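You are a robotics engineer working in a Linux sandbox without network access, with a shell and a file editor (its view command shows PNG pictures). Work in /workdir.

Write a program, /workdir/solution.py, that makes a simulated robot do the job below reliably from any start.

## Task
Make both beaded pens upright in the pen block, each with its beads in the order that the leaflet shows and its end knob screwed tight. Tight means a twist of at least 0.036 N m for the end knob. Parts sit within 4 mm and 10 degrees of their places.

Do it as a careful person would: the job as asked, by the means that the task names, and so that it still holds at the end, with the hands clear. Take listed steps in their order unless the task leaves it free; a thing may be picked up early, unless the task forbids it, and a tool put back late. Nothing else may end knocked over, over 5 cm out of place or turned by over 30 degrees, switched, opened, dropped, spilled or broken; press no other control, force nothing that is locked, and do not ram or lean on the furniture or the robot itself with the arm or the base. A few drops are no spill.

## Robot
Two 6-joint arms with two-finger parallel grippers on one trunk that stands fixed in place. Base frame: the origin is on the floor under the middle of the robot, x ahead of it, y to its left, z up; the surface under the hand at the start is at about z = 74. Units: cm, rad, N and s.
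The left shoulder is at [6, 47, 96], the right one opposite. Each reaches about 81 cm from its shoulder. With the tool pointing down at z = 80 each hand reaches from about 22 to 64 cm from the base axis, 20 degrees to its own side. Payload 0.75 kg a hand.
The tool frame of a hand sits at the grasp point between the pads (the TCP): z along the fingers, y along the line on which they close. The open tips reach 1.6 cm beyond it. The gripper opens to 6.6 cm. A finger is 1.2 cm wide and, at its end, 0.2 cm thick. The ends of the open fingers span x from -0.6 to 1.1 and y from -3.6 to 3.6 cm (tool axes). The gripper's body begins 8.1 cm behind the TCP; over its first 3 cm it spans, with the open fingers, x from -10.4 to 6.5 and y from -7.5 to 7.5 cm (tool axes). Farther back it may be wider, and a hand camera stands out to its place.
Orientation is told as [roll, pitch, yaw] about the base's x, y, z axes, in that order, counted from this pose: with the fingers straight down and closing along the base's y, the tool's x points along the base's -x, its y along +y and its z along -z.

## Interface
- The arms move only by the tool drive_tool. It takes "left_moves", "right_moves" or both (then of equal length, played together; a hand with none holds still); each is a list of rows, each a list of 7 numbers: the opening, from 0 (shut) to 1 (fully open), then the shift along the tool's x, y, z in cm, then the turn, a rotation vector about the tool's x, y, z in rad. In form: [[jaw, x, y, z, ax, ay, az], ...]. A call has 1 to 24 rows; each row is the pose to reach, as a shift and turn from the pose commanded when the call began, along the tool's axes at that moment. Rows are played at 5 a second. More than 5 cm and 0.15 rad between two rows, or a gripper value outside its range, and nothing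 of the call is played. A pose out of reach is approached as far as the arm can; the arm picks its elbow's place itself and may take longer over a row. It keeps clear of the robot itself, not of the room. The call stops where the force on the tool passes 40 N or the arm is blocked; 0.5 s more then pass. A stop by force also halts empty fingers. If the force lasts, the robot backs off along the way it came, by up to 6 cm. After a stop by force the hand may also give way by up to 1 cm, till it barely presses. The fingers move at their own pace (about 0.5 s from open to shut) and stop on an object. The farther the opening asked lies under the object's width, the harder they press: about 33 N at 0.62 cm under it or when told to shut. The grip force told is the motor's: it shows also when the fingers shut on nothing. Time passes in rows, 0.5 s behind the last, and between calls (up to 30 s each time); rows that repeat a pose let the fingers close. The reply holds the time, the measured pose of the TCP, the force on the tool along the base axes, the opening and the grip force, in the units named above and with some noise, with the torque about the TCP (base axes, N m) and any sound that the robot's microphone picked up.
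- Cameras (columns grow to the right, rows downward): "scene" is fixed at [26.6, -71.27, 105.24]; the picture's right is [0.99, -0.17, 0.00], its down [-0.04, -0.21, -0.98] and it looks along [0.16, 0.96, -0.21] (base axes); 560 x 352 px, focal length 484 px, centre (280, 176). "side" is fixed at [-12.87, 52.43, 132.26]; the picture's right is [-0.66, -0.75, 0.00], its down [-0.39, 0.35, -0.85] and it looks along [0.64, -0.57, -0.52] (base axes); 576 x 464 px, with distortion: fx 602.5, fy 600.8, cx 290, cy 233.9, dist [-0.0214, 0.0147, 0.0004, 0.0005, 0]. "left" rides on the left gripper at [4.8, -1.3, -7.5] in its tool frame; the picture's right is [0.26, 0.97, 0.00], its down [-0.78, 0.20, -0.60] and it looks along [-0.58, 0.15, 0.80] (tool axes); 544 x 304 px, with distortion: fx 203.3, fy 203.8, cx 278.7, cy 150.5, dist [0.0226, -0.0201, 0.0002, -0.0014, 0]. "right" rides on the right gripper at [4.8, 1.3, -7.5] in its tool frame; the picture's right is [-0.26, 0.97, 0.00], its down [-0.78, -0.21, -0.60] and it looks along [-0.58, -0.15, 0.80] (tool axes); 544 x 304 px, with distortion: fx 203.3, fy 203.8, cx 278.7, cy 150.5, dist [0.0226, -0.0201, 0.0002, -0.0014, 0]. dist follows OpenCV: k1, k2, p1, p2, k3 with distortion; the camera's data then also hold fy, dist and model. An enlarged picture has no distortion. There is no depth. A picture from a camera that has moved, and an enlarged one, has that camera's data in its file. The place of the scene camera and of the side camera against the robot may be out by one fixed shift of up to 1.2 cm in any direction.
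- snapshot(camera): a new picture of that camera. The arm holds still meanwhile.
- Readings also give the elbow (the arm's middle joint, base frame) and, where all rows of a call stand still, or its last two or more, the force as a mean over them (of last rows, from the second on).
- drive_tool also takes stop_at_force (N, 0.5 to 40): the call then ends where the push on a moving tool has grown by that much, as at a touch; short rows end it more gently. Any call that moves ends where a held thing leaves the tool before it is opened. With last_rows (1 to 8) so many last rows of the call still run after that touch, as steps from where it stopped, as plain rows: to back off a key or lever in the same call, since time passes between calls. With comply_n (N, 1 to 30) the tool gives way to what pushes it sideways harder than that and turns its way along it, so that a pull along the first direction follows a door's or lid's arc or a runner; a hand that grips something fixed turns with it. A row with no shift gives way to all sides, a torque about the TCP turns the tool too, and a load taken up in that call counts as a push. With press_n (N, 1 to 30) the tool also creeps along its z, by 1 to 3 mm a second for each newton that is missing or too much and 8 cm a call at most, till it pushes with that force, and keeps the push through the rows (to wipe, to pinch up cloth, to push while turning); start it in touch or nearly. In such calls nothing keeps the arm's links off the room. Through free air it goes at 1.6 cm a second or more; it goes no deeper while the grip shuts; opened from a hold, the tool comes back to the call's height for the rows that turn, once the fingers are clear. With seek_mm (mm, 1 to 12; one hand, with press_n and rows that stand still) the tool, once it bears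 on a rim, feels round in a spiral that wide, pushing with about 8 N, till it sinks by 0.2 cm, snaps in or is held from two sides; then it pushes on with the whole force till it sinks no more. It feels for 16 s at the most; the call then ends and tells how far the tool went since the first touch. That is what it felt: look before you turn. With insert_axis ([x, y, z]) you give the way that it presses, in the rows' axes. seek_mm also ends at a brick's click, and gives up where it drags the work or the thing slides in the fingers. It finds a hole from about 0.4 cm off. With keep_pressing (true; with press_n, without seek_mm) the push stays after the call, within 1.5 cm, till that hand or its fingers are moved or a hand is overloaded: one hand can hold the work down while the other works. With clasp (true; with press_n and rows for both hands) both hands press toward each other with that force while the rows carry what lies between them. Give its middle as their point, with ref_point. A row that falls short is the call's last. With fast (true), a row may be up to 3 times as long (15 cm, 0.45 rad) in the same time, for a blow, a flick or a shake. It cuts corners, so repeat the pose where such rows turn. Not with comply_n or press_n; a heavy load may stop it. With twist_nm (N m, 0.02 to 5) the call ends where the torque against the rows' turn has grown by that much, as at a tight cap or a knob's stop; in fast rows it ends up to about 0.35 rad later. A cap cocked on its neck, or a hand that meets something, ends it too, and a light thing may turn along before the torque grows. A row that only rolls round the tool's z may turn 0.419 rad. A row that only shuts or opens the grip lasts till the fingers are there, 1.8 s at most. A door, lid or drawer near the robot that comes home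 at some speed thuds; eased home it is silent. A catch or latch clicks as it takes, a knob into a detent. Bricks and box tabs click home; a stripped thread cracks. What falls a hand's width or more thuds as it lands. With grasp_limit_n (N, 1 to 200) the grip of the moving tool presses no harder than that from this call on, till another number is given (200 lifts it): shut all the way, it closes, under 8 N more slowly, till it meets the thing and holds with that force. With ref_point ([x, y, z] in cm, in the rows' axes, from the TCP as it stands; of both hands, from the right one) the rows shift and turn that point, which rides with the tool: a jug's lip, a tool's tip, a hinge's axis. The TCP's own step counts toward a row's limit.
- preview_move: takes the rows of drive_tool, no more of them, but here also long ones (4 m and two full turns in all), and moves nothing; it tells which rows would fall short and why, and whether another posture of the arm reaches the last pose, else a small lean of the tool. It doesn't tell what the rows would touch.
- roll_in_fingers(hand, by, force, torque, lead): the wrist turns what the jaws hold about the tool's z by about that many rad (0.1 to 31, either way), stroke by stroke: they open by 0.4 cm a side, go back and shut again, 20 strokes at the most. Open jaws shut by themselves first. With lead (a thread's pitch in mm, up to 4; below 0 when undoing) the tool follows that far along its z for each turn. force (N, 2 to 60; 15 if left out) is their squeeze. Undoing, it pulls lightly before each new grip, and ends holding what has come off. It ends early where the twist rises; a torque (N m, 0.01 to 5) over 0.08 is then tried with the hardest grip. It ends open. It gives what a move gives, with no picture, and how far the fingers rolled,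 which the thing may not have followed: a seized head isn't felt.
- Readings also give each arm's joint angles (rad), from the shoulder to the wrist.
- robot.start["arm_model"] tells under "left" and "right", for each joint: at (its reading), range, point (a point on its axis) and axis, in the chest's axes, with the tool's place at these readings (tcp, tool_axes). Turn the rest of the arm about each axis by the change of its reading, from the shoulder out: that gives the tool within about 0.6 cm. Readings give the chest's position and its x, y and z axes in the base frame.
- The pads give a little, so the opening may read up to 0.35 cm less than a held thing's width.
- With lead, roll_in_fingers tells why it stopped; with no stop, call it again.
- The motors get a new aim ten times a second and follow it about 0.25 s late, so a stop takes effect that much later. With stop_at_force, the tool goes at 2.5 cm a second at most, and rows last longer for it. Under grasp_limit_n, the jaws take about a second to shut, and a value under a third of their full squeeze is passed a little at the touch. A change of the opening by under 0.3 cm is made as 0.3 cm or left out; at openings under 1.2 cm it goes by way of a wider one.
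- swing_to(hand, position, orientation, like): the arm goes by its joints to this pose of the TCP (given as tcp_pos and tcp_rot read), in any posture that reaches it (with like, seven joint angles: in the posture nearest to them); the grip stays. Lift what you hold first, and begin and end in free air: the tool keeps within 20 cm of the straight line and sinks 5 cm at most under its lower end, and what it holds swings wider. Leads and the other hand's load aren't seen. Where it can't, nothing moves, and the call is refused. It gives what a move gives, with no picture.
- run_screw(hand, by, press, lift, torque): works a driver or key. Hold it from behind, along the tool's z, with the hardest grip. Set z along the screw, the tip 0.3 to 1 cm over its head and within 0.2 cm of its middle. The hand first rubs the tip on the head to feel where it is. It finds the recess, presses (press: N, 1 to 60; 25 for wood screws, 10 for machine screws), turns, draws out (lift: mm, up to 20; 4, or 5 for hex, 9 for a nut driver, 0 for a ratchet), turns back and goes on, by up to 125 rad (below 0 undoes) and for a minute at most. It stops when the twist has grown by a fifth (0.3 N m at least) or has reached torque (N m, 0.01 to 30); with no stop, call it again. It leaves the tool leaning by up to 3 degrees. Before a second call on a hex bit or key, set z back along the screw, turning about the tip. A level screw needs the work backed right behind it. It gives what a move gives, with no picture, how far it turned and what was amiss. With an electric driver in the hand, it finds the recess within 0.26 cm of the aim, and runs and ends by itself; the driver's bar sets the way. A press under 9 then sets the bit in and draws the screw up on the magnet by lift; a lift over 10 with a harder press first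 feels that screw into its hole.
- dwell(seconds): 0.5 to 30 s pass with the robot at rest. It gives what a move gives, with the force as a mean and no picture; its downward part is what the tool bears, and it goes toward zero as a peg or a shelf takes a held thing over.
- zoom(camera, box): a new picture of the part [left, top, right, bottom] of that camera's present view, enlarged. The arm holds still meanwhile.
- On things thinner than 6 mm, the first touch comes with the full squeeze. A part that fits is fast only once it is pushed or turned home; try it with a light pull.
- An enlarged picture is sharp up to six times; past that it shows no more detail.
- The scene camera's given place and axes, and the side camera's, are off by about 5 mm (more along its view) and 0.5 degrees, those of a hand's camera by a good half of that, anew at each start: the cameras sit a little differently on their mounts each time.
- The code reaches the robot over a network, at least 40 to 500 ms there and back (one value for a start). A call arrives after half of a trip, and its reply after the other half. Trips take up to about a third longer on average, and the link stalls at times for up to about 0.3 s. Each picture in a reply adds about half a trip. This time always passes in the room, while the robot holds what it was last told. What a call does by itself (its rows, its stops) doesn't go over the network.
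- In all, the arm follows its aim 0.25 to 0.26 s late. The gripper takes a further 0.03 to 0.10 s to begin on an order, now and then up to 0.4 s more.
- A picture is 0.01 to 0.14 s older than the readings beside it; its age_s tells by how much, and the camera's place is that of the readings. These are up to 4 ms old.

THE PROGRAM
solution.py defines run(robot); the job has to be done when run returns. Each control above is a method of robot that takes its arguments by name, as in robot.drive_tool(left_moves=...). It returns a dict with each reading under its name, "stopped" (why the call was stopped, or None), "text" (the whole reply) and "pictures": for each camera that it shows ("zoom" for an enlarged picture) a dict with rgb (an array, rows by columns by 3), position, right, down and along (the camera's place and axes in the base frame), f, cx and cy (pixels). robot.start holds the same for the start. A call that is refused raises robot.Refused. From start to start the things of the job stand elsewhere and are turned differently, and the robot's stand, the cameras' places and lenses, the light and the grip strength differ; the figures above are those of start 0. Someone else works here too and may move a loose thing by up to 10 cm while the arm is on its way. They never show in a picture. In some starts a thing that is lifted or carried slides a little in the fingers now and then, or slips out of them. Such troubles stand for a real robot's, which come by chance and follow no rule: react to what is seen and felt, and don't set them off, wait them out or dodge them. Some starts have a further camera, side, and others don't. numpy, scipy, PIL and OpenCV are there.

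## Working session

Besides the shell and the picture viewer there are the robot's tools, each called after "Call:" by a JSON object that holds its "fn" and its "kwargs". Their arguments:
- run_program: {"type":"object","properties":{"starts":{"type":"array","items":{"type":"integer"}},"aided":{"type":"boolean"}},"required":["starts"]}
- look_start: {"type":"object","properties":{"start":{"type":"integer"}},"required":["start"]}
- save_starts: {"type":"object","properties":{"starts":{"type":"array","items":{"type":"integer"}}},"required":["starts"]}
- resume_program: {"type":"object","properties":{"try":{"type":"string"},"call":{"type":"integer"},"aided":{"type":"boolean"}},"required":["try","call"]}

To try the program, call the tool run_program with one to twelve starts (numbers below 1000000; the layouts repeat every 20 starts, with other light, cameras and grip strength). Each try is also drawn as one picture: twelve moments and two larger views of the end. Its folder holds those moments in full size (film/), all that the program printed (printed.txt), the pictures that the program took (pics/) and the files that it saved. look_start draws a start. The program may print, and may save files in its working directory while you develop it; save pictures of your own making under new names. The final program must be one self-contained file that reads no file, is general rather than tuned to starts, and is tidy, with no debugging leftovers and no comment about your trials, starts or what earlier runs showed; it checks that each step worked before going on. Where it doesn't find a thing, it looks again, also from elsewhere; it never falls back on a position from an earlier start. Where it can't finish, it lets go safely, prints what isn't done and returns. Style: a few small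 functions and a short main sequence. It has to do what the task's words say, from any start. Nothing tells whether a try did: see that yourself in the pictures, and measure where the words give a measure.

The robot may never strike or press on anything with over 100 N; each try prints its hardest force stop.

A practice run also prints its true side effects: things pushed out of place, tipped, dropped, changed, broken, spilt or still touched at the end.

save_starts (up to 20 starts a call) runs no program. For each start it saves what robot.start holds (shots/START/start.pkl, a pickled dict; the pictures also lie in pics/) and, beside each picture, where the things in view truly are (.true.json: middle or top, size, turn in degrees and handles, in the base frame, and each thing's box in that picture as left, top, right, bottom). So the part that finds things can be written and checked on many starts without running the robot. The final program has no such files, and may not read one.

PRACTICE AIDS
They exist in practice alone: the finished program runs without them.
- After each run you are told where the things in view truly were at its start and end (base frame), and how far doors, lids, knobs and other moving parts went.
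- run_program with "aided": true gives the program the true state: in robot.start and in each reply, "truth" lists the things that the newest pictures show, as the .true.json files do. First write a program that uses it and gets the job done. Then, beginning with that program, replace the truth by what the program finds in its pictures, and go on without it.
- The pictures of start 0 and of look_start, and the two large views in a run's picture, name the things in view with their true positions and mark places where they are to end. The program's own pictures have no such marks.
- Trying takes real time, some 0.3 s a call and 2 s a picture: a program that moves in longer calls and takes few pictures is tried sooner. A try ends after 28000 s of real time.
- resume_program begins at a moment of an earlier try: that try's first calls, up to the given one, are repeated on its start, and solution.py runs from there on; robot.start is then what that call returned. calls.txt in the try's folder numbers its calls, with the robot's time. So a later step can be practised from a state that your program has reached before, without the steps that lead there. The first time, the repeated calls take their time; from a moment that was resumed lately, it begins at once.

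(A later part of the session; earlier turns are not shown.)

Call:
{"fn": "run_program", "kwargs": {"starts": [52,53,54,55,56,57,58,59,60,61,62,63]}}

```text
start 52: the program ran to its end; ended at 1723 s after 881 calls; force stops 0; side effects: none; picture: runs/060_start52/film.png
truly, at the start (base frame, cm): pen block middle [47.8, -3.3, 75.9], turned 83.0 degrees; round bead middle [37.3, -6.7, 74.8], turned 4.0 degrees; spacer bead middle [40.9, -17.4, 75.8], turned -90.0 degrees; large bead middle [60.0, -14.6, 75.0], turned -64.0 degrees; faceted bead middle [39.7, -26.3, 74.7], turned 38.0 degrees; round bead middle [57.7, -9.0, 74.7], turned -28.0 degrees; pen blank middle [45.4, 17.3, 76.2], turned -92.0 degrees; faceted bead middle [57.8, -3.2, 74.7], turned 166.0 degrees; round bead middle [33.3, -0.7, 74.7], turned -46.0 degrees; large bead middle [49.9, -13.6, 75.0], turned -80.0 degrees; spacer bead middle [50.9, -17.4, 75.8], turned -90.0 degrees; round bead middle [55.9, -27.3, 74.7], turned 17.0 degrees; pen blank middle [45.3, 11.7, 76.2], turned -92.0 degrees; end knob middle [28.7, 18.5, 74.7], turned 62.0 degrees; end knob middle [39.7, -11.4, 74.7], turned 87.0 degrees; pen rest middle [48.5, 14.4, 75.0], turned -92.0 degrees
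truly, at the end (base frame, cm): pen block middle [47.9, -3.3, 75.9], turned 82.0 degrees; round bead middle [48.5, 0.6, 83.9], turned -45.0 degrees; spacer bead middle [47.4, -7.3, 88.5], turned 151.0 degrees; large bead middle [48.5, 0.6, 86.5], turned -63.0 degrees; faceted bead middle [48.5, 0.6, 88.2], turned 15.0 degrees; round bead middle [48.5, 0.6, 89.6], turned -43.0 degrees; pen blank middle [48.5, 0.6, 82.7], turned 55.0 degrees; faceted bead middle [47.4, -7.3, 83.9], turned 75.0 degrees; round bead middle [47.4, -7.3, 85.4], turned -128.0 degrees; large bead middle [47.4, -7.3, 87.0], turned -61.0 degrees; spacer bead middle [48.5, 0.6, 85.1], turned -155.0 degrees; round bead middle [47.4, -7.3, 89.6], turned 97.0 degrees; pen blank middle [47.4, -7.3, 82.7], turned 25.0 degrees; end knob middle [47.4, -7.3, 91.0], turned 29.0 degrees; end knob middle [48.5, 0.6, 91.0], turned 128.0 degrees; spacer ring middle [32.4, 31.5, 75.0], turned -90.0 degrees
The pink pen is made.
The teal pen is made.

start 53: the program ran to its end; ended at 1774 s after 889 calls; force stops 0; side effects: none; picture: runs/060_start53/film.png
truly, at the start (base frame, cm): pen block middle [43.6, 4.4, 75.9], turned 170.0 degrees; round bead middle [30.4, -16.3, 74.7], turned -46.0 degrees; spacer bead middle [40.9, -12.4, 75.8], turned -90.0 degrees; large bead middle [43.7, -7.0, 75.0], turned 117.0 degrees; faceted bead middle [32.2, -12.6, 74.7], turned 144.0 degrees; round bead middle [59.2, -18.9, 74.8], turned 57.0 degrees; pen blank middle [45.9, 21.7, 76.2], turned -57.0 degrees; faceted bead middle [58.1, -7.3, 74.7], turned 4.0 degrees; round bead middle [50.2, -4.9, 74.7], turned 2.0 degrees; large bead middle [43.8, -18.7, 75.9], turned -54.0 degrees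; spacer bead middle [50.9, -12.4, 75.8], turned -90.0 degrees; round bead middle [52.8, -21.8, 74.7], turned 106.0 degrees; pen blank middle [49.0, 17.0, 76.2], turned -57.0 degrees; end knob middle [30.7, 9.4, 74.7], turned 94.0 degrees; end knob middle [32.4, -1.0, 74.7], turned 47.0 degrees; bead board middle [45.9, -15.0, 74.9], turned -90.0 degrees
truly, at the end (base frame, cm): pen block middle [43.6, 4.5, 75.9], turned 169.0 degrees; round bead middle [39.7, 5.3, 83.9], turned 74.0 degrees; spacer bead middle [47.5, 3.9, 88.5], turned -159.0 degrees; large bead middle [39.7, 5.3, 86.5], turned 69.0 degrees; faceted bead middle [39.7, 5.3, 88.2], turned 20.0 degrees; round bead middle [39.7, 5.3, 89.6], turned -141.0 degrees; pen blank middle [39.6, 5.3, 82.7], turned -31.0 degrees; faceted bead middle [47.5, 3.9, 83.9], turned 29.0 degrees; round bead middle [47.5, 3.8, 85.4], turned -29.0 degrees; large bead middle [47.5, 3.9, 87.0], turned 33.0 degrees; spacer bead middle [39.7, 5.3, 85.1], turned -21.0 degrees; round bead middle [47.5, 3.9, 89.6], turned 64.0 degrees; pen blank middle [47.5, 3.9, 82.7], turned -6.0 degrees; end knob middle [39.6, 5.3, 91.0], turned -60.0 degrees; end knob middle [47.5, 3.9, 91.0], turned -39.0 degrees; spacer ring middle [32.4, 36.5, 75.0], turned -90.0 degrees
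the teal pen does not go into its hole
The pink pen is made.
The teal pen is made.

start 54: the program ran to its end; ended at 1155 s after 568 calls; force stops 0; side effects: none; picture: runs/060_start54/film.png
truly, at the start (base frame, cm): pen block middle [41.3, 0.8, 75.9], turned 3.0 degrees; round bead middle [57.6, -21.8, 74.7], turned 101.0 degrees; spacer bead middle [40.9, -12.4, 75.8], turned -90.0 degrees; large bead middle [33.6, -25.2, 75.0], turned 13.0 degrees; faceted bead middle [57.4, -6.1, 74.7], turned -168.0 degrees; round bead middle [52.5, -17.2, 75.6], turned -77.0 degrees; pen blank middle [45.2, 26.3, 76.2], turned -90.0 degrees; faceted bead middle [34.2, -8.1, 74.7], turned 14.0 degrees; round bead middle [60.7, -5.0, 74.7], turned 179.0 degrees; large bead middle [60.1, 10.5, 75.0], turned 27.0 degrees; spacer bead middle [50.9, -12.4, 75.8], turned -90.0 degrees; round bead middle [37.2, -14.4, 75.6], turned -177.0 degrees; pen blank middle [45.2, 20.7, 76.2], turned -90.0 degrees; end knob middle [36.5, 13.0, 74.7], turned 39.0 degrees; end knob middle [52.8, 1.0, 74.7], turned -94.0 degrees; pen rest middle [48.3, 23.5, 75.0], turned -90.0 degrees
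truly, at the end (base frame, cm): pen block middle [41.3, 0.9, 75.9], turned 3.0 degrees; round bead middle [45.4, 0.8, 83.9], turned 97.0 degrees; spacer bead middle [40.9, -12.4, 75.8], turned -90.0 degrees; large bead middle [33.6, -25.2, 75.0], turned 13.0 degrees; faceted bead middle [57.4, -6.1, 74.7], turned -168.0 degrees; round bead middle [52.5, -17.2, 75.6], turned -77.0 degrees; pen blank middle [45.4, 0.8, 82.7], turned -6.0 degrees; faceted bead middle [34.2, -8.1, 74.7], turned 14.0 degrees; round bead middle [60.7, -5.0, 74.7], turned 179.0 degrees; large bead middle [60.1, 10.5, 75.0], turned 27.0 degrees; spacer bead middle [50.9, -12.4, 75.8], turned -90.0 degrees; round bead middle [37.2, -14.4, 75.6], turned -177.0 degrees; pen blank middle [37.3, 0.7, 82.7], turned -24.0 degrees; end knob middle [36.5, 13.0, 74.7], turned 39.0 degrees; end knob middle [52.8, 1.0, 74.7], turned -94.0 degrees; spacer ring middle [32.4, 36.5, 75.0], turned -90.0 degrees
the purple bead is not on its pen
the purple bead is not to be found
the purple bead is not to be found
the purple bead is not to be found
the purple bead is not to be found
Trying again does not help.
The pink pen still needs its purple bead, its gold bead, its white bead, its green bead, its red bead, its knob screwed tight.
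The teal pen still needs its yellow bead, its blue bead, its orange bead, its gold bead, its pink bead, its knob screwed tight.

start 55: the program ran to its end; ended at 1656 s after 958 calls; force stops 0; side effects: none; picture: runs/060_start55/film.png
truly, at the start (base frame, cm): pen block middle [53.9, -4.6, 75.9], turned 34.0 degrees; round bead middle [43.0, -2.3, 74.7], turned 124.0 degrees; spacer bead middle [40.9, -22.4, 75.8], turned -90.0 degrees; large bead middle [34.0, -2.6, 75.0], turned -119.0 degrees; faceted bead middle [59.4, -31.8, 74.7], turned 101.0 degrees; round bead middle [41.5, -8.3, 74.7], turned 128.0 degrees; pen blank middle [33.8, 10.7, 76.2], turned -74.0 degrees; faceted bead middle [29.6, -30.9, 74.7], turned 17.0 degrees; round bead middle [34.4, -17.8, 74.7], turned -32.0 degrees; large bead middle [40.3, -12.8, 75.0], turned 117.0 degrees; spacer bead middle [50.9, -22.4, 75.8], turned -90.0 degrees; round bead middle [47.5, -32.1, 74.7], turned 76.0 degrees; pen blank middle [35.3, 5.3, 76.2], turned -74.0 degrees; end knob middle [46.0, 9.9, 74.7], turned -13.0 degrees; end knob middle [38.7, -16.7, 74.7], turned -5.0 degrees; bead board middle [45.9, -25.0, 74.9], turned -90.0 degrees
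truly, at the end (base frame, cm): pen block middle [53.7, -4.3, 75.9], turned 35.0 degrees; round bead middle [56.9, -2.1, 83.9], turned 171.0 degrees; spacer bead middle [50.5, -6.6, 88.5], turned -60.0 degrees; large bead middle [57.0, -2.1, 86.5], turned -54.0 degrees; faceted bead middle [57.0, -2.1, 88.2], turned 68.0 degrees; round bead middle [57.0, -2.0, 89.6], turned -157.0 degrees; pen blank middle [57.0, -2.1, 82.7], turned 15.0 degrees; faceted bead middle [50.5, -6.6, 83.9], turned 107.0 degrees; round bead middle [50.5, -6.6, 85.4], turned 31.0 degrees; large bead middle [50.5, -6.6, 87.0], turned 121.0 degrees; spacer bead middle [56.9, -2.1, 85.1], turned -124.0 degrees; round bead middle [50.5, -6.6, 89.6], turned 161.0 degrees; pen blank middle [50.5, -6.6, 82.7], turned 22.0 degrees; end knob middle [50.4, -6.6, 91.0], turned -143.0 degrees; end knob middle [56.9, -2.0, 91.0], turned -152.0 degrees; spacer ring middle [32.4, 26.5, 75.0], turned -90.0 degrees
The pink pen is made.
The teal pen is made.

start 56: the program ran to its end; ended at 2671 s after 1406 calls; force stops 0; side effects: none; picture: runs/060_start56/film.png
truly, at the start (base frame, cm): pen block middle [47.7, 3.2, 75.9], turned -96.0 degrees; round bead middle [36.5, 6.0, 74.7], turned -169.0 degrees; spacer bead middle [40.9, -12.4, 75.8], turned -90.0 degrees; large bead middle [54.8, 0.1, 75.0], turned 120.0 degrees; faceted bead middle [60.4, -21.1, 74.7], turned 120.0 degrees; round bead middle [37.6, 0.3, 74.7], turned 1.0 degrees; pen blank middle [37.0, 21.0, 76.2], turned -89.0 degrees; faceted bead middle [29.2, 4.9, 74.7], turned 19.0 degrees; round bead middle [39.2, -4.1, 74.7], turned 34.0 degrees; large bead middle [48.9, -21.6, 75.0], turned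 27.0 degrees; spacer bead middle [50.9, -12.4, 75.8], turned -90.0 degrees; round bead middle [50.8, -8.3, 74.7], turned -140.0 degrees; pen blank middle [37.0, 15.4, 76.2], turned -89.0 degrees; end knob middle [57.4, 28.2, 74.7], turned -8.0 degrees; end knob middle [28.5, -2.0, 74.7], turned -167.0 degrees; bead board middle [45.9, -15.0, 74.9], turned -90.0 degrees
truly, at the end (base frame, cm): pen block middle [47.9, 3.2, 75.9], turned -96.0 degrees; round bead middle [48.3, 7.1, 83.9], turned 127.0 degrees; spacer bead middle [47.3, -0.8, 88.5], turned -146.0 degrees; large bead middle [48.4, 7.1, 86.5], turned 73.0 degrees; faceted bead middle [48.4, 7.1, 88.2], turned -177.0 degrees; round bead middle [48.4, 7.1, 89.6], turned 49.0 degrees; pen blank middle [48.3, 7.1, 82.7], turned 67.0 degrees; faceted bead middle [47.4, -0.8, 83.9], turned 133.0 degrees; round bead middle [47.4, -0.8, 85.4], turned 39.0 degrees; large bead middle [47.3, -0.8, 87.0], turned -3.0 degrees; spacer bead middle [48.3, 7.1, 85.1], turned -172.0 degrees; round bead middle [47.3, -0.8, 89.6], turned -174.0 degrees; pen blank middle [47.4, -0.8, 82.7], turned 71.0 degrees; end knob middle [47.4, -0.8, 91.0], turned 98.0 degrees; end knob middle [48.4, 7.1, 91.0], turned 156.0 degrees; spacer ring middle [32.4, 36.5, 75.0], turned -90.0 degrees
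the pink pen does not go into its hole
the blue bead is not on its pen
the fingers did not close on the pink bead
The pink pen is made.
The teal pen is made.

start 57: the program ran to its end; ended at 1970 s after 886 calls; force stops 0; side effects: none; picture: runs/060_start57/film.png
truly, at the start (base frame, cm): pen block middle [34.8, 4.0, 75.9], turned 5.0 degrees; round bead middle [55.5, 3.2, 74.7], turned 61.0 degrees; spacer bead middle [41.2, -13.1, 75.8], turned -92.0 degrees; large bead middle [45.6, 1.8, 75.0], turned -90.0 degrees; faceted bead middle [51.4, -9.6, 74.7], turned 158.0 degrees; round bead middle [32.1, -6.0, 74.7], turned 44.0 degrees; pen blank middle [44.4, 26.8, 76.2], turned -94.0 degrees; faceted bead middle [50.2, 0.9, 74.7], turned -138.0 degrees; round bead middle [46.2, -18.0, 76.1], turned 34.0 degrees; large bead middle [30.3, -15.1, 75.0], turned -58.0 degrees; spacer bead middle [51.2, -13.4, 75.8], turned -92.0 degrees; round bead middle [38.5, -2.6, 74.7], turned 98.0 degrees; pen blank middle [44.1, 21.2, 76.2], turned -94.0 degrees; end knob middle [44.4, 14.1, 74.7], turned 22.0 degrees; end knob middle [48.2, 2.0, 74.7], turned -87.0 degrees; yarn peg middle [53.6, 36.7, 79.2], turned -90.0 degrees
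truly, at the end (base frame, cm): pen block middle [34.8, 3.9, 75.9], turned 5.0 degrees; round bead middle [38.7, 4.3, 83.9], turned -19.0 degrees; spacer bead middle [39.9, -14.7, 75.8], turned -79.0 degrees; large bead middle [45.6, 1.8, 75.0], turned -90.0 degrees; faceted bead middle [50.9, -8.3, 74.7], turned 157.0 degrees; round bead middle [32.1, -6.0, 74.7], turned 44.0 degrees; pen blank middle [38.8, 4.3, 82.7], turned -18.0 degrees; faceted bead middle [30.8, 3.5, 83.9], turned -79.0 degrees; large bead middle [30.3, -15.1, 75.0], turned -58.0 degrees; spacer bead middle [38.8, 4.3, 85.1], turned -115.0 degrees; round bead middle [38.5, -2.6, 74.7], turned 98.0 degrees; pen blank middle [30.8, 3.5, 82.7], turned -43.0 degrees; end knob middle [44.4, 14.1, 74.7], turned 22.0 degrees; end knob middle [27.8, 13.6, 74.7], turned -156.0 degrees; spacer ring middle [32.4, 36.5, 75.0], turned -90.0 degrees; tall diamond tile middle [36.9, -32.0, 75.0], turned -96.0 degrees
the teal pen does not go into its hole
the blue bead is not to be found
the blue bead is not to be found
the blue bead is not to be found
the blue bead is not to be found
the blue bead is not to be found
Trying again does not help.
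The pink pen still needs its white bead, its green bead, its red bead, its knob screwed tight.
The teal pen still needs its blue bead, its orange bead, its gold bead, its pink bead, its knob screwed tight.

start 58: the program ran to its end; ended at 1700 s after 968 calls; force stops 0; side effects: none; picture: runs/060_start58/film.png
truly, at the start (base frame, cm): pen block middle [51.8, 4.1, 75.9], turned 88.0 degrees; round bead middle [44.3, 9.5, 74.7], turned -127.0 degrees; spacer bead middle [40.9, -12.4, 75.8], turned -90.0 degrees; large bead middle [54.2, 15.4, 75.0], turned 75.0 degrees; faceted bead middle [36.7, -7.0, 74.7], turned 126.0 degrees; round bead middle [42.0, -7.3, 74.7], turned 113.0 degrees; pen blank middle [44.7, 28.1, 76.2], turned -77.0 degrees; faceted bead middle [57.6, -6.5, 74.7], turned -93.0 degrees; round bead middle [29.9, -22.3, 74.7], turned 42.0 degrees; large bead middle [39.6, -23.4, 75.0], turned 92.0 degrees; spacer bead middle [50.9, -12.4, 75.8], turned -90.0 degrees; round bead middle [63.2, -22.0, 74.7], turned 10.0 degrees; pen blank middle [45.9, 22.6, 76.2], turned -77.0 degrees; end knob middle [29.1, 4.2, 74.7], turned 162.0 degrees; end knob middle [39.2, 7.5, 74.7], turned -97.0 degrees; bead board middle [45.9, -15.0, 74.9], turned -90.0 degrees
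truly, at the end (base frame, cm): pen block middle [51.7, 4.1, 75.9], turned 87.0 degrees; round bead middle [52.0, 8.0, 83.9], turned -102.0 degrees; spacer bead middle [51.5, 0.1, 88.5], turned -5.0 degrees; large bead middle [52.0, 8.0, 86.5], turned -164.0 degrees; faceted bead middle [52.0, 8.0, 88.2], turned -114.0 degrees; round bead middle [52.0, 8.0, 89.6], turned 167.0 degrees; pen blank middle [52.0, 8.1, 82.7], turned 66.0 degrees; faceted bead middle [51.5, 0.1, 83.9], turned -121.0 degrees; round bead middle [51.5, 0.1, 85.4], turned -85.0 degrees; large bead middle [51.5, 0.1, 87.0], turned -176.0 degrees; spacer bead middle [52.0, 8.0, 85.1], turned -105.0 degrees; round bead middle [51.5, 0.1, 89.6], turned 81.0 degrees; pen blank middle [51.5, 0.1, 82.7], turned 56.0 degrees; end knob middle [51.5, 0.1, 91.0], turned 53.0 degrees; end knob middle [52.0, 8.0, 91.0], turned 22.0 degrees; spacer ring middle [32.4, 36.5, 75.0], turned -90.0 degrees
The pink pen is made.
The teal pen is made.

start 59: the program ran to its end; ended at 1539 s after 961 calls; force stops 0; side effects: none; picture: runs/060_start59/film.png
truly, at the start (base frame, cm): pen block middle [49.4, 2.4, 75.9], turned 6.0 degrees; round bead middle [53.2, -5.9, 74.7], turned 98.0 degrees; spacer bead middle [41.9, -16.4, 75.8], turned -91.0 degrees; large bead middle [57.8, -7.4, 75.0], turned 118.0 degrees; faceted bead middle [34.8, -15.5, 75.6], turned -79.0 degrees; round bead middle [37.7, -24.9, 74.7], turned -110.0 degrees; pen blank middle [43.1, 22.2, 76.2], turned -74.0 degrees; faceted bead middle [30.7, -24.3, 74.7], turned 154.0 degrees; round bead middle [56.1, -25.4, 74.7], turned 128.0 degrees; large bead middle [34.6, -7.6, 75.0], turned 158.0 degrees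; spacer bead middle [51.9, -16.6, 75.8], turned -91.0 degrees; round bead middle [35.6, -20.5, 75.6], turned -162.0 degrees; pen blank middle [44.6, 16.8, 76.2], turned -74.0 degrees; end knob middle [33.3, -1.7, 74.7], turned -21.0 degrees; end knob middle [39.8, -7.6, 74.7], turned -88.0 degrees; yarn peg middle [53.6, 31.7, 79.2], turned -90.0 degrees
truly, at the end (base frame, cm): pen block middle [49.5, 2.5, 75.9], turned 5.0 degrees; round bead middle [53.5, 2.8, 83.9], turned 87.0 degrees; spacer bead middle [45.4, 2.2, 88.5], turned 30.0 degrees; large bead middle [53.5, 2.8, 86.5], turned 162.0 degrees; faceted bead middle [53.5, 2.8, 88.2], turned 17.0 degrees; round bead middle [53.5, 2.9, 89.6], turned -142.0 degrees; pen blank middle [53.5, 2.9, 82.7], turned 4.0 degrees; faceted bead middle [45.5, 2.1, 83.9], turned -100.0 degrees; round bead middle [45.4, 2.1, 85.4], turned 86.0 degrees; large bead middle [45.4, 2.2, 87.0], turned -125.0 degrees; spacer bead middle [53.5, 2.8, 85.1], turned -9.0 degrees; round bead middle [45.4, 2.2, 89.6], turned -61.0 degrees; pen blank middle [45.4, 2.1, 82.7], turned -6.0 degrees; end knob middle [45.4, 2.2, 91.0], turned -75.0 degrees; end knob middle [53.5, 2.9, 91.0], turned 167.0 degrees; spacer ring middle [32.4, 31.5, 75.0], turned -90.0 degrees
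The pink pen is made.
The teal pen is made.

start 60: the program ran to its end; ended at 1528 s after 911 calls; force stops 0; side effects: none; picture: runs/060_start60/film.png
truly, at the start (base frame, cm): pen block middle [53.7, 4.7, 75.9], turned 89.0 degrees; round bead middle [42.9, -4.3, 74.7], turned -89.0 degrees; spacer bead middle [38.3, -11.9, 75.8], turned -93.0 degrees; large bead middle [41.1, 8.9, 75.0], turned 41.0 degrees; faceted bead middle [52.2, -8.2, 74.9], turned 163.0 degrees; round bead middle [58.3, -4.9, 74.7], turned -77.0 degrees; pen blank middle [37.4, 23.5, 76.2], turned -84.0 degrees; faceted bead middle [57.0, -14.8, 74.7], turned 14.0 degrees; round bead middle [44.7, -18.4, 75.6], turned 156.0 degrees; large bead middle [35.8, 11.9, 75.0], turned -59.0 degrees; spacer bead middle [48.3, -12.3, 75.8], turned -93.0 degrees; round bead middle [36.7, 5.2, 74.7], turned -139.0 degrees; pen blank middle [38.0, 18.0, 76.2], turned -84.0 degrees; end knob middle [54.0, 16.0, 74.7], turned 14.0 degrees; end knob middle [45.9, 9.1, 74.7], turned -143.0 degrees; yarn peg middle [53.6, 36.7, 79.2], turned -90.0 degrees
truly, at the end (base frame, cm): pen block middle [53.5, 4.7, 75.9], turned 88.0 degrees; round bead middle [53.6, 8.7, 83.9], turned -18.0 degrees; spacer bead middle [53.3, 0.7, 88.5], turned -15.0 degrees; large bead middle [53.6, 8.7, 86.5], turned 43.0 degrees; faceted bead middle [53.6, 8.7, 88.2], turned 66.0 degrees; round bead middle [53.6, 8.7, 89.6], turned 146.0 degrees; pen blank middle [53.6, 8.7, 82.7], turned 65.0 degrees; faceted bead middle [53.3, 0.7, 83.9], turned 74.0 degrees; round bead middle [53.3, 0.7, 85.4], turned 83.0 degrees; large bead middle [53.3, 0.7, 87.0], turned 28.0 degrees; spacer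 bead middle [53.6, 8.7, 85.1], turned -102.0 degrees; round bead middle [53.3, 0.7, 89.6], turned -65.0 degrees; pen blank middle [53.3, 0.7, 82.7], turned 55.0 degrees; end knob middle [53.4, 0.7, 91.0], turned 4.0 degrees; end knob middle [53.6, 8.7, 91.0], turned 20.0 degrees; spacer ring middle [32.4, 36.5, 75.0], turned -90.0 degrees
The pink pen is made.
The teal pen is made.

start 61: the program ran to its end; ended at 1790 s after 980 calls; force stops 0; side effects: none; picture: runs/060_start61/film.png
truly, at the start (base frame, cm): pen block middle [49.6, -1.6, 75.9], turned -84.0 degrees; round bead middle [41.9, -14.0, 74.8], turned 128.0 degrees; spacer bead middle [40.9, -17.4, 75.8], turned -90.0 degrees; large bead middle [62.0, -18.5, 75.0], turned -34.0 degrees; faceted bead middle [58.2, -4.6, 74.7], turned 36.0 degrees; round bead middle [28.5, -23.0, 74.7], turned -114.0 degrees; pen blank middle [42.1, 21.0, 76.2], turned -84.0 degrees; faceted bead middle [57.6, -8.7, 74.7], turned -86.0 degrees; round bead middle [35.5, -23.1, 76.0], turned 95.0 degrees; large bead middle [38.1, -7.5, 75.0], turned -3.0 degrees; spacer bead middle [50.9, -17.4, 75.8], turned -90.0 degrees; round bead middle [63.7, -25.9, 74.7], turned -79.0 degrees; pen blank middle [42.7, 15.5, 76.2], turned -84.0 degrees; end knob middle [30.8, -10.9, 74.7], turned -61.0 degrees; end knob middle [35.3, -1.7, 74.7], turned 40.0 degrees; pen rest middle [45.5, 18.6, 75.0], turned -84.0 degrees
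truly, at the end (base frame, cm): pen block middle [49.3, -1.4, 75.9], turned -84.0 degrees; round bead middle [48.9, 2.6, 83.9], turned 46.0 degrees; spacer bead middle [50.1, -5.4, 88.5], turned -70.0 degrees; large bead middle [48.8, 2.6, 86.5], turned -173.0 degrees; faceted bead middle [48.8, 2.6, 88.2], turned -33.0 degrees; round bead middle [48.8, 2.6, 89.6], turned 154.0 degrees; pen blank middle [48.8, 2.6, 82.7], turned 54.0 degrees; faceted bead middle [50.0, -5.4, 83.9], turned 154.0 degrees; round bead middle [50.0, -5.4, 85.4], turned 164.0 degrees; large bead middle [50.1, -5.4, 87.0], turned -25.0 degrees; spacer bead middle [48.8, 2.6, 85.1], turned -163.0 degrees; round bead middle [50.1, -5.4, 89.6], turned -170.0 degrees; pen blank middle [49.9, -5.4, 82.7], turned -9.0 degrees; end knob middle [50.1, -5.3, 91.0], turned 78.0 degrees; end knob middle [48.8, 2.6, 91.0], turned 1.0 degrees; spacer ring middle [32.4, 31.5, 75.0], turned -90.0 degrees
the fingers did not close on the white bead
The pink pen is made.
The teal pen is made.

start 62: the program ran to its end; ended at 2031 s after 1128 calls; force stops 0; side effects: none; picture: runs/060_start62/film.png
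truly, at the start (base frame, cm): pen block middle [56.5, 3.9, 75.9], turned 102.0 degrees; round bead middle [56.4, -12.6, 74.7], turned -101.0 degrees; spacer bead middle [40.9, -17.4, 75.8], turned -90.0 degrees; large bead middle [31.9, -16.3, 75.0], turned -21.0 degrees; faceted bead middle [53.1, -26.9, 74.7], turned 128.0 degrees; round bead middle [42.9, 3.2, 74.7], turned 156.0 degrees; pen blank middle [36.0, 18.9, 76.2], turned -104.0 degrees; faceted bead middle [47.6, -8.3, 74.7], turned 13.0 degrees; round bead middle [61.0, -21.8, 74.7], turned 127.0 degrees; large bead middle [41.3, -10.5, 75.0], turned 72.0 degrees; spacer bead middle [50.9, -17.4, 75.8], turned -90.0 degrees; round bead middle [31.0, -27.0, 74.7], turned 80.0 degrees; pen blank middle [34.6, 13.5, 76.2], turned -104.0 degrees; end knob middle [31.1, 0.5, 74.7], turned -120.0 degrees; end knob middle [48.5, -1.2, 74.7], turned -89.0 degrees; pen rest middle [38.3, 15.5, 75.0], turned -104.0 degrees
truly, at the end (base frame, cm): pen block middle [56.3, 4.0, 75.9], turned 101.0 degrees; round bead middle [55.5, 7.9, 83.9], turned -84.0 degrees; spacer bead middle [56.9, 0.1, 88.5], turned -144.0 degrees; large bead middle [55.4, 8.0, 86.5], turned -51.0 degrees; faceted bead middle [55.4, 8.0, 88.2], turned -136.0 degrees; round bead middle [55.4, 8.0, 89.6], turned -154.0 degrees; pen blank middle [55.5, 7.9, 82.7], turned 14.0 degrees; faceted bead middle [56.9, 0.1, 83.9], turned 78.0 degrees; round bead middle [56.9, 0.1, 85.4], turned 123.0 degrees; large bead middle [56.9, 0.1, 87.0], turned 147.0 degrees; spacer bead middle [55.4, 8.0, 85.1], turned -120.0 degrees; round bead middle [56.9, 0.1, 89.6], turned -2.0 degrees; pen blank middle [57.0, 0.1, 82.7], turned 57.0 degrees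; end knob middle [55.5, 8.0, 91.0], turned 176.0 degrees; end knob middle [56.9, 0.1, 91.0], turned -121.0 degrees; spacer ring middle [32.4, 31.5, 75.0], turned -90.0 degrees
the fingers did not close on the yellow bead
the rod of the teal pen is not to be seen
The pink pen is made.
The teal pen is made.

start 63: the program ran to its end; ended at 1732 s after 996 calls; force stops 0; side effects: none; picture: runs/060_start63/film.png
truly, at the start (base frame, cm): pen block middle [55.8, 15.2, 75.9], turned -89.0 degrees; round bead middle [31.7, -6.4, 74.7], turned -152.0 degrees; spacer bead middle [40.9, -12.4, 75.8], turned -90.0 degrees; large bead middle [35.5, -5.0, 75.0], turned 174.0 degrees; faceted bead middle [31.2, -15.0, 74.7], turned 178.0 degrees; round bead middle [52.1, -2.1, 74.7], turned 12.0 degrees; pen blank middle [37.9, 23.8, 76.2], turned -101.0 degrees; faceted bead middle [60.6, -7.6, 74.7], turned 85.0 degrees; round bead middle [54.3, 3.1, 74.7], turned 118.0 degrees; large bead middle [44.4, -23.7, 75.0], turned -170.0 degrees; spacer bead middle [50.9, -12.4, 75.8], turned -90.0 degrees; round bead middle [48.5, 3.0, 74.7], turned 118.0 degrees; pen blank middle [36.8, 18.3, 76.2], turned -101.0 degrees; end knob middle [45.5, 9.5, 74.7], turned -99.0 degrees; end knob middle [39.5, 11.6, 74.7], turned -43.0 degrees; pen rest middle [40.4, 20.4, 75.0], turned -101.0 degrees
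truly, at the end (base frame, cm): pen block middle [55.5, 15.2, 75.9], turned -92.0 degrees; round bead middle [55.6, 19.2, 83.9], turned -127.0 degrees; spacer bead middle [55.3, 11.2, 88.5], turned -22.0 degrees; large bead middle [55.6, 19.2, 86.5], turned -175.0 degrees; faceted bead middle [55.6, 19.2, 88.2], turned 121.0 degrees; round bead middle [55.6, 19.2, 89.6], turned -34.0 degrees; pen blank middle [55.6, 19.2, 82.7], turned 85.0 degrees; faceted bead middle [55.3, 11.2, 83.9], turned 103.0 degrees; round bead middle [55.3, 11.2, 85.4], turned 121.0 degrees; large bead middle [55.3, 11.2, 87.0], turned -14.0 degrees; spacer bead middle [55.6, 19.2, 85.1], turned 83.0 degrees; round bead middle [55.3, 11.2, 89.6], turned 72.0 degrees; pen blank middle [55.3, 11.2, 82.7], turned 66.0 degrees; end knob middle [55.3, 11.3, 91.0], turned 76.0 degrees; end knob middle [55.6, 19.2, 91.0], turned -57.0 degrees; spacer ring middle [32.4, 36.5, 75.0], turned -90.0 degrees
The pink pen is made.
The teal pen is made.
```

```bash
cd /workdir; grep -n -B14 'not on its pen' runs/060_start54/log.txt | cut -c1-220; echo; grep -n -B8 -A12 'EASED' runs/060_start57/log.txt | cut -c1-250 | head -34
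```

```text
26- 126   release teal pen [37.16  0.88 82.97] l [37.22  1.58 81.73] lean 1.28 w 1.04 F [-7.2  3.5  5.6]
27- 130   #15 leave_standing [37.06  0.83 82.6 ] moved [-0.1  -0.05 -0.15] tilt 2 sc [0.82]
28- 130 == 17 t=231 bead_up pink pen 1
29- 135   #16 purple [ 57.57 -21.32  74.77] moved [-0.    0.01  0.  ] tilt 0 sc [0.76 0.8 ] body [0.32 0.34]
30- 140   sunk True None n 3 -1.9 0.3 1.5 -0.3 | end [-1.78  0.29  0.57] f -0.6
31- 141   grip r [ 57.42 -21.55  76.15] lean 0.45 w 1.48 F [-7.4 -1.9  3.6]
32- 142   picked purple bead [0.36 0.   1.36]
33- 149   #18 whole [45.32  1.37 82.72] moved [ 0.24 -0.09 -0.03] tilt 3 sc [0.99 0.74] tip [45.54  1.04 90.86]
34- 150   #20 held hold [ 0.34 -0.01  1.34] was [0.36 0.   1.36] turned 0.0 sc 0.28 w 1.48
35- 150   #21 hover_over_rod [45.55  1.05 90.81] moved [ 0.01  0.02 -0.04] tilt 3 sc [0.69 0.73]
36- 157   sunk True purple bead n 6 -0.6 -0.1 4.2 -3.1 | -0.1 0.3 1.7 -1.4 | -0.6 -0.1 -0.8 -1.9 | 0.2 0.4 -2.0 -1.0 | end [-0.58 -0.2  -5.39] f -0.8
37- 159   release purple bead [45.2   1.27 84.19] r [45.09  1.02 85.55] lean 0.45 w 1.44 F [1.1 1.5 3.3]
38- 162   #23 seat [45.21  1.17 83.87] moved [ 0.01 -0.1   0.11] tilt 0 sc [0.39] False bare 0.25 filled [0.03]
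39- 167   #24 seat [45.17  1.14 83.95] moved [ 0.09 -0.33  0.1 ] tilt 1 sc [0.36 0.37] False bare 0.15 filled [0.13, 0.27]
40: 167 SAID the purple bead is not on its pen

71- 309   #43 hover_over_rod [38.79  4.2  90.89] moved [-0.    0.02 -0.01] tilt 0 sc [0.64 0.73]
72- 314   sunk True gold bead n 4 0.3 -0.2 5.8 -5.3 | 0.2 -0.1 0.5 -3.0 | 0.2 0.2 -2.6 -2.8 | end [-0.08 -0.37 -5.69] f -2.4
73- 316   release gold bead [38.83  4.37 86.01] r [38.77  4.14 87.34] lean 0.45 w 1.35 F [2.1 2.2 3.6]
74- 319   #45 seat [38.84  4.28 85.01] moved [ 0.01 -0.09 -0.04] tilt 1 sc [0.6] True bare 0.25 filled [0.92]
75- 320 == 20 t=606 bead_up teal pen 2
76- 324   #46 blue [ 46.08 -18.19  76.12] moved [ 0.    0.   -0.01] tilt 0 sc [1.01 1.01] body [0.56 0.56]
77- 330   sunk True None n 4 0.3 -0.1 4.9 -0.7 | -0.1 -0.3 2.2 -0.4 | end [-0.03 -0.39  0.18] f -0.4
78- 331   grip r [ 46.06 -18.23  77.34] lean 0.30 w 1.59 F [-2.5 -0.6  2.9]
79: 334   EASED blue bead
80- 384 survey 24
81- 384   stock [34.84  3.86 77.8 ] pink [39.  4. 83.] standing teal [31.  4. 83.] standing green [51. -9. 75.] red [32. -6. 75.] blue [ 53. -34.  76.] pink [39. -3. 75.] orange [ 30. -15.  75.] gold [ 40. -14.  76.] white [46.  2. 75.] knob [28. 13.
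82- 388   #48 blue [ 52.72 -34.12  75.84] moved [ 0.01 -0.02 -0.04] tilt 81 sc [0.2  0.18] body [0.16 0.1 ]
83- 392   #50 blue [ 53.   -29.99  75.67] moved [ 0.  0. -0.] tilt 79 sc [0.16 0.27] body [0.16 0.15]
84- 396   #52 blue [ 45.82 -18.51  75.7 ] moved [-0.03 -0.06  0.14] tilt 40 sc [0.16 0.31] body [0.09 0.06]
85- 400   #54 blue [ 54.05 -32.23  74.6 ] moved [-0.02  0.01 -0.07] tilt 51 sc [0.19 0.18] body [0.13 0.14]
86- 400 SAID the blue bead is not to be found
87- 400 RECOVER
88- 451 survey 24
89- 451   stock [34.84  3.86 77.8 ] pink [39.  4. 83.] standing teal [31.  4. 83.] standing green [51. -9. 75.] red [32. -6. 75.] blue [ 52. -31.  75.] pink [38. -3. 75.] orange [ 30. -15.  75.] gold [ 40. -14.  76.] white [46.  2. 75.] knob [44. 14.
90- 455   #56 blue [ 51.85 -31.96  74.05] moved [ 0.09  0.06 -0.39] tilt 0 sc [0.22 0.13] body [0.14 0.14]
91- 505 survey 24
```

View /workdir/runs/060_start57/film.png

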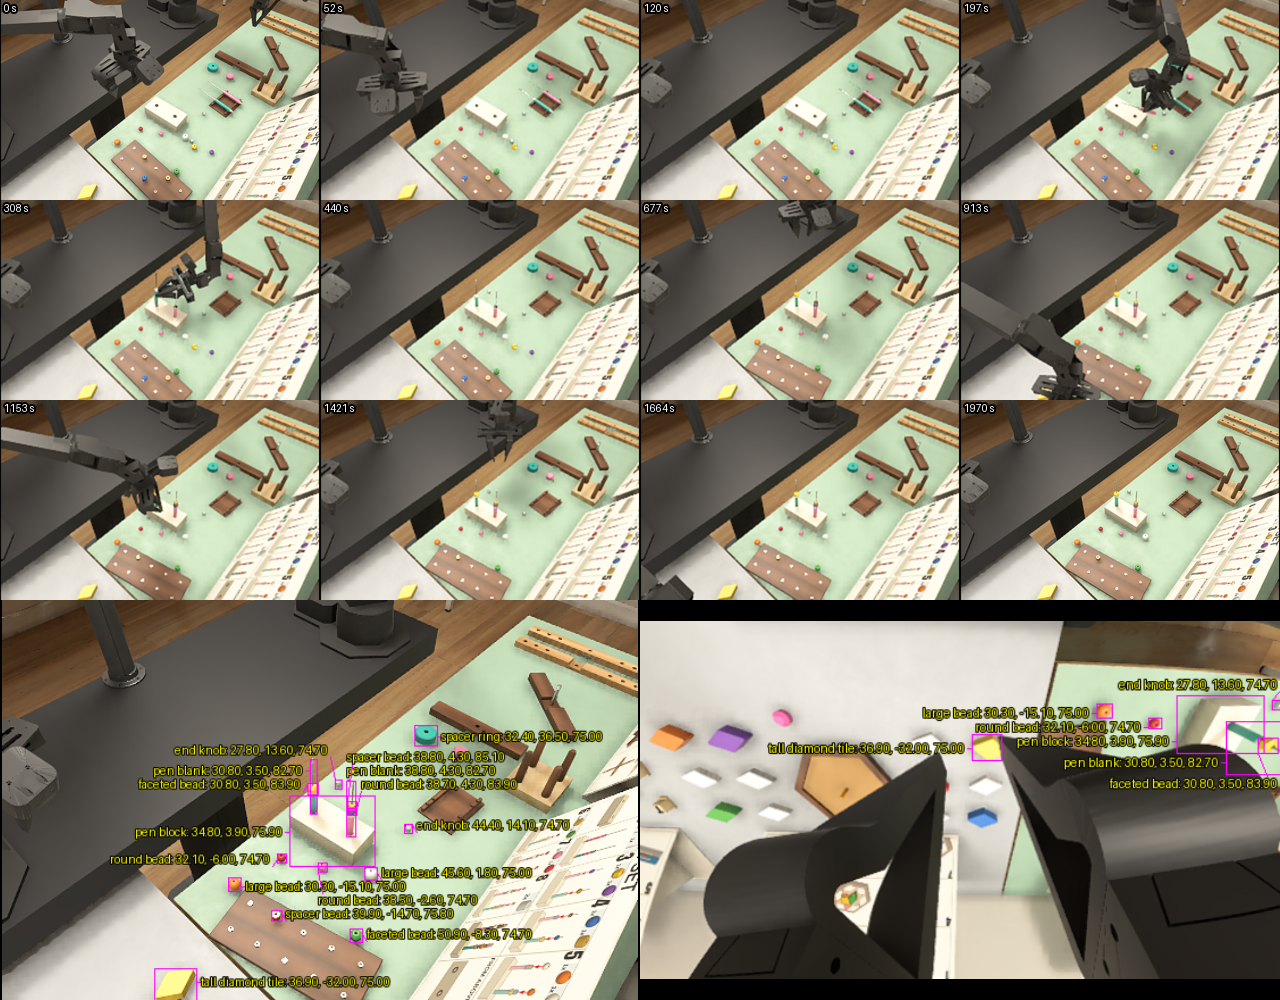

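```bash
cd /workdir; ls dev; wc -l dev/*.py; cat dev/k.py; cat dev/mk.sh
```

```text
_e.py
_v.py
act.py
an1.py
an10.py
an11.py
an12.py
an13.py
an2.py
an3.py
an4.py
an5.py
an6.py
an7.py
an8.py
an9.py
b.py
core.py
core_old.py
dry.py
e1.py
e10.py
e11.py
e12.py
e13.py
e14.py
e2.py
e3.py
e4.py
e5.py
e6.py
e7.py
e8.py
e9.py
ed.py
fit.py
har.py
k.py
lib0.py
lint.py
log.py
map.py
mk.sh
off.py
outs.py
plan.py
py
reg.py
sfm.py
shape.py
sheet.py
t2.py
t3.py
t4.py
t_cal.py
tiles.py
vis.py
x1.py
x_fault.py
x_fric.py
x_noise.py
x_peg.py
x_peg_hold.py
x_prev.py
x_servo.py
x_trace.py
    12 dev/_e.py
    14 dev/_v.py
   881 dev/act.py
    33 dev/an1.py
    18 dev/an10.py
    18 dev/an11.py
    16 dev/an12.py
    10 dev/an13.py
    30 dev/an2.py
     9 dev/an3.py
    14 dev/an4.py
     9 dev/an5.py
     8 dev/an6.py
    13 dev/an7.py
    15 dev/an8.py
    18 dev/an9.py
    17 dev/b.py
   521 dev/core.py
   363 dev/core_old.py
    36 dev/dry.py
    20 dev/e1.py
    20 dev/e10.py
    19 dev/e11.py
    21 dev/e12.py
    23 dev/e13.py
     7 dev/e14.py
    16 dev/e2.py
    20 dev/e3.py
    30 dev/e4.py
    35 dev/e5.py
    31 dev/e6.py
    29 dev/e7.py
    13 dev/e8.py
    45 dev/e9.py
     9 dev/ed.py
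    51 dev/fit.py
    45 dev/har.py
    38 dev/k.py
    25 dev/lib0.py
     6 dev/lint.py
   148 dev/log.py
   136 dev/map.py
    27 dev/off.py
     4 dev/outs.py
   404 dev/plan.py
    28 dev/reg.py
   132 dev/sfm.py
    13 dev/shape.py
    12 dev/sheet.py
    19 dev/t2.py
    20 dev/t3.py
     2 dev/t4.py
    19 dev/t_cal.py
    11 dev/tiles.py
   146 dev/vis.py
    60 dev/x1.py
    26 dev/x_fault.py
    21 dev/x_fric.py
    28 dev/x_noise.py
    23 dev/x_peg.py
    50 dev/x_peg_hold.py
    17 dev/x_prev.py
    38 dev/x_servo.py
    20 dev/x_trace.py
  3962 total
# helpers to look at keep.pkl
import os;os.environ['PARTS']='core vis map plan act'
exec(open('/workdir/dev/off.py').read())
def und(d):
    v=View.__new__(View);v.__dict__.update(d);v.cache={};v.rgb=cv2.imdecode(d['jpg'],1);return v
def keep(run):
    return {k:(label,[und(d) for d in V],c0,R0,c,R) for k,label,V,c0,R0,c,R in pickle.load(open(f'/workdir/runs/{run}/keep.pkl','rb'))}
def crop(v,im,c,r=1.2,size=400):
    p=v.project(c)[0];h=int(r*v.f/norm(c-v.place));M=np.array([[size/2/h,0,size/2-p[0]*size/2/h],[0,size/2/h,size/2-p[1]*size/2/h]])
    return cv2.warpAffine(im,M,(size,size),flags=cv2.INTER_CUBIC),M
def show(v,part,c,R,r=1.2,size=400,at=None,label=None):
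    im,M=crop(v,v.rgb,c if at is None else at,r,size)
    for corners,colour,w,face in part:
        if face and face*R[:,2]@unit(v.place-c)<.15: continue
        for x in outlines(v.project(c+corners@R.T).astype(np.float32)[None])[0][0]: cv2.circle(im,tuple(np.clip((M@[*x,1])*16,-1e6,1e6).astype(int).tolist()),16,(255,0,255),-1,cv2.LINE_AA,4)
    if label: cv2.putText(im,label,(3,14),0,.45,(255,0,0),1,cv2.LINE_AA)
    return im
def grid(ims,path,cols=4):
    ims=list(ims)
    while len(ims)%cols: ims.append(ims[0]*0)
    cv2.imwrite(path,np.vstack([np.hstack(ims[i:i+cols]) for i in range(0,len(ims),cols)])[...,::-1])
def bench_of(run,step):
    G=globals()
    class U(pickle.Unpickler):
        def persistent_load(s,k): return None if k=='robot' else G[k[6:]]
    return U(open(f'/workdir/runs/{run}/ck_{step}.pkl','rb')).load()[1]
def survey_of(run,b,call):
    V=[]
    for f in sorted(glob.glob(f'/workdir/runs/{run}/pics/*.json'),key=lambda f:int(f.split('/')[-1].split('_')[0])):
        n=int(f.split('/')[-1].split('_')[0])
        if n==0 or n>call+1 or 'zoom' in f: continue
        V.append(f)
    out=[]
    for f in V[-24:]:
        p=json.load(open(f));p={k:np.array(v) if isinstance(v,list) else v for k,v in p.items()};p['rgb']=cv2.imread(f[:-4]+'png')[...,::-1].copy()
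        a=b.arms['right' in f];axes=camera_axes(p)@a.mount[1].T
        out.append(View(a,p,a.read_joints(p['position']-a.camera_shift-axes@a.mount[0],axes)))
    return out
#!/bin/bash
# dev/mk.sh ["python lines appended"]: builds solution.py with the harness
cd /workdir/dev; cat core.py vis.py map.py plan.py act.py log.py $EXTRA > ../solution.py; echo -e "$1" >> ../solution.py
```

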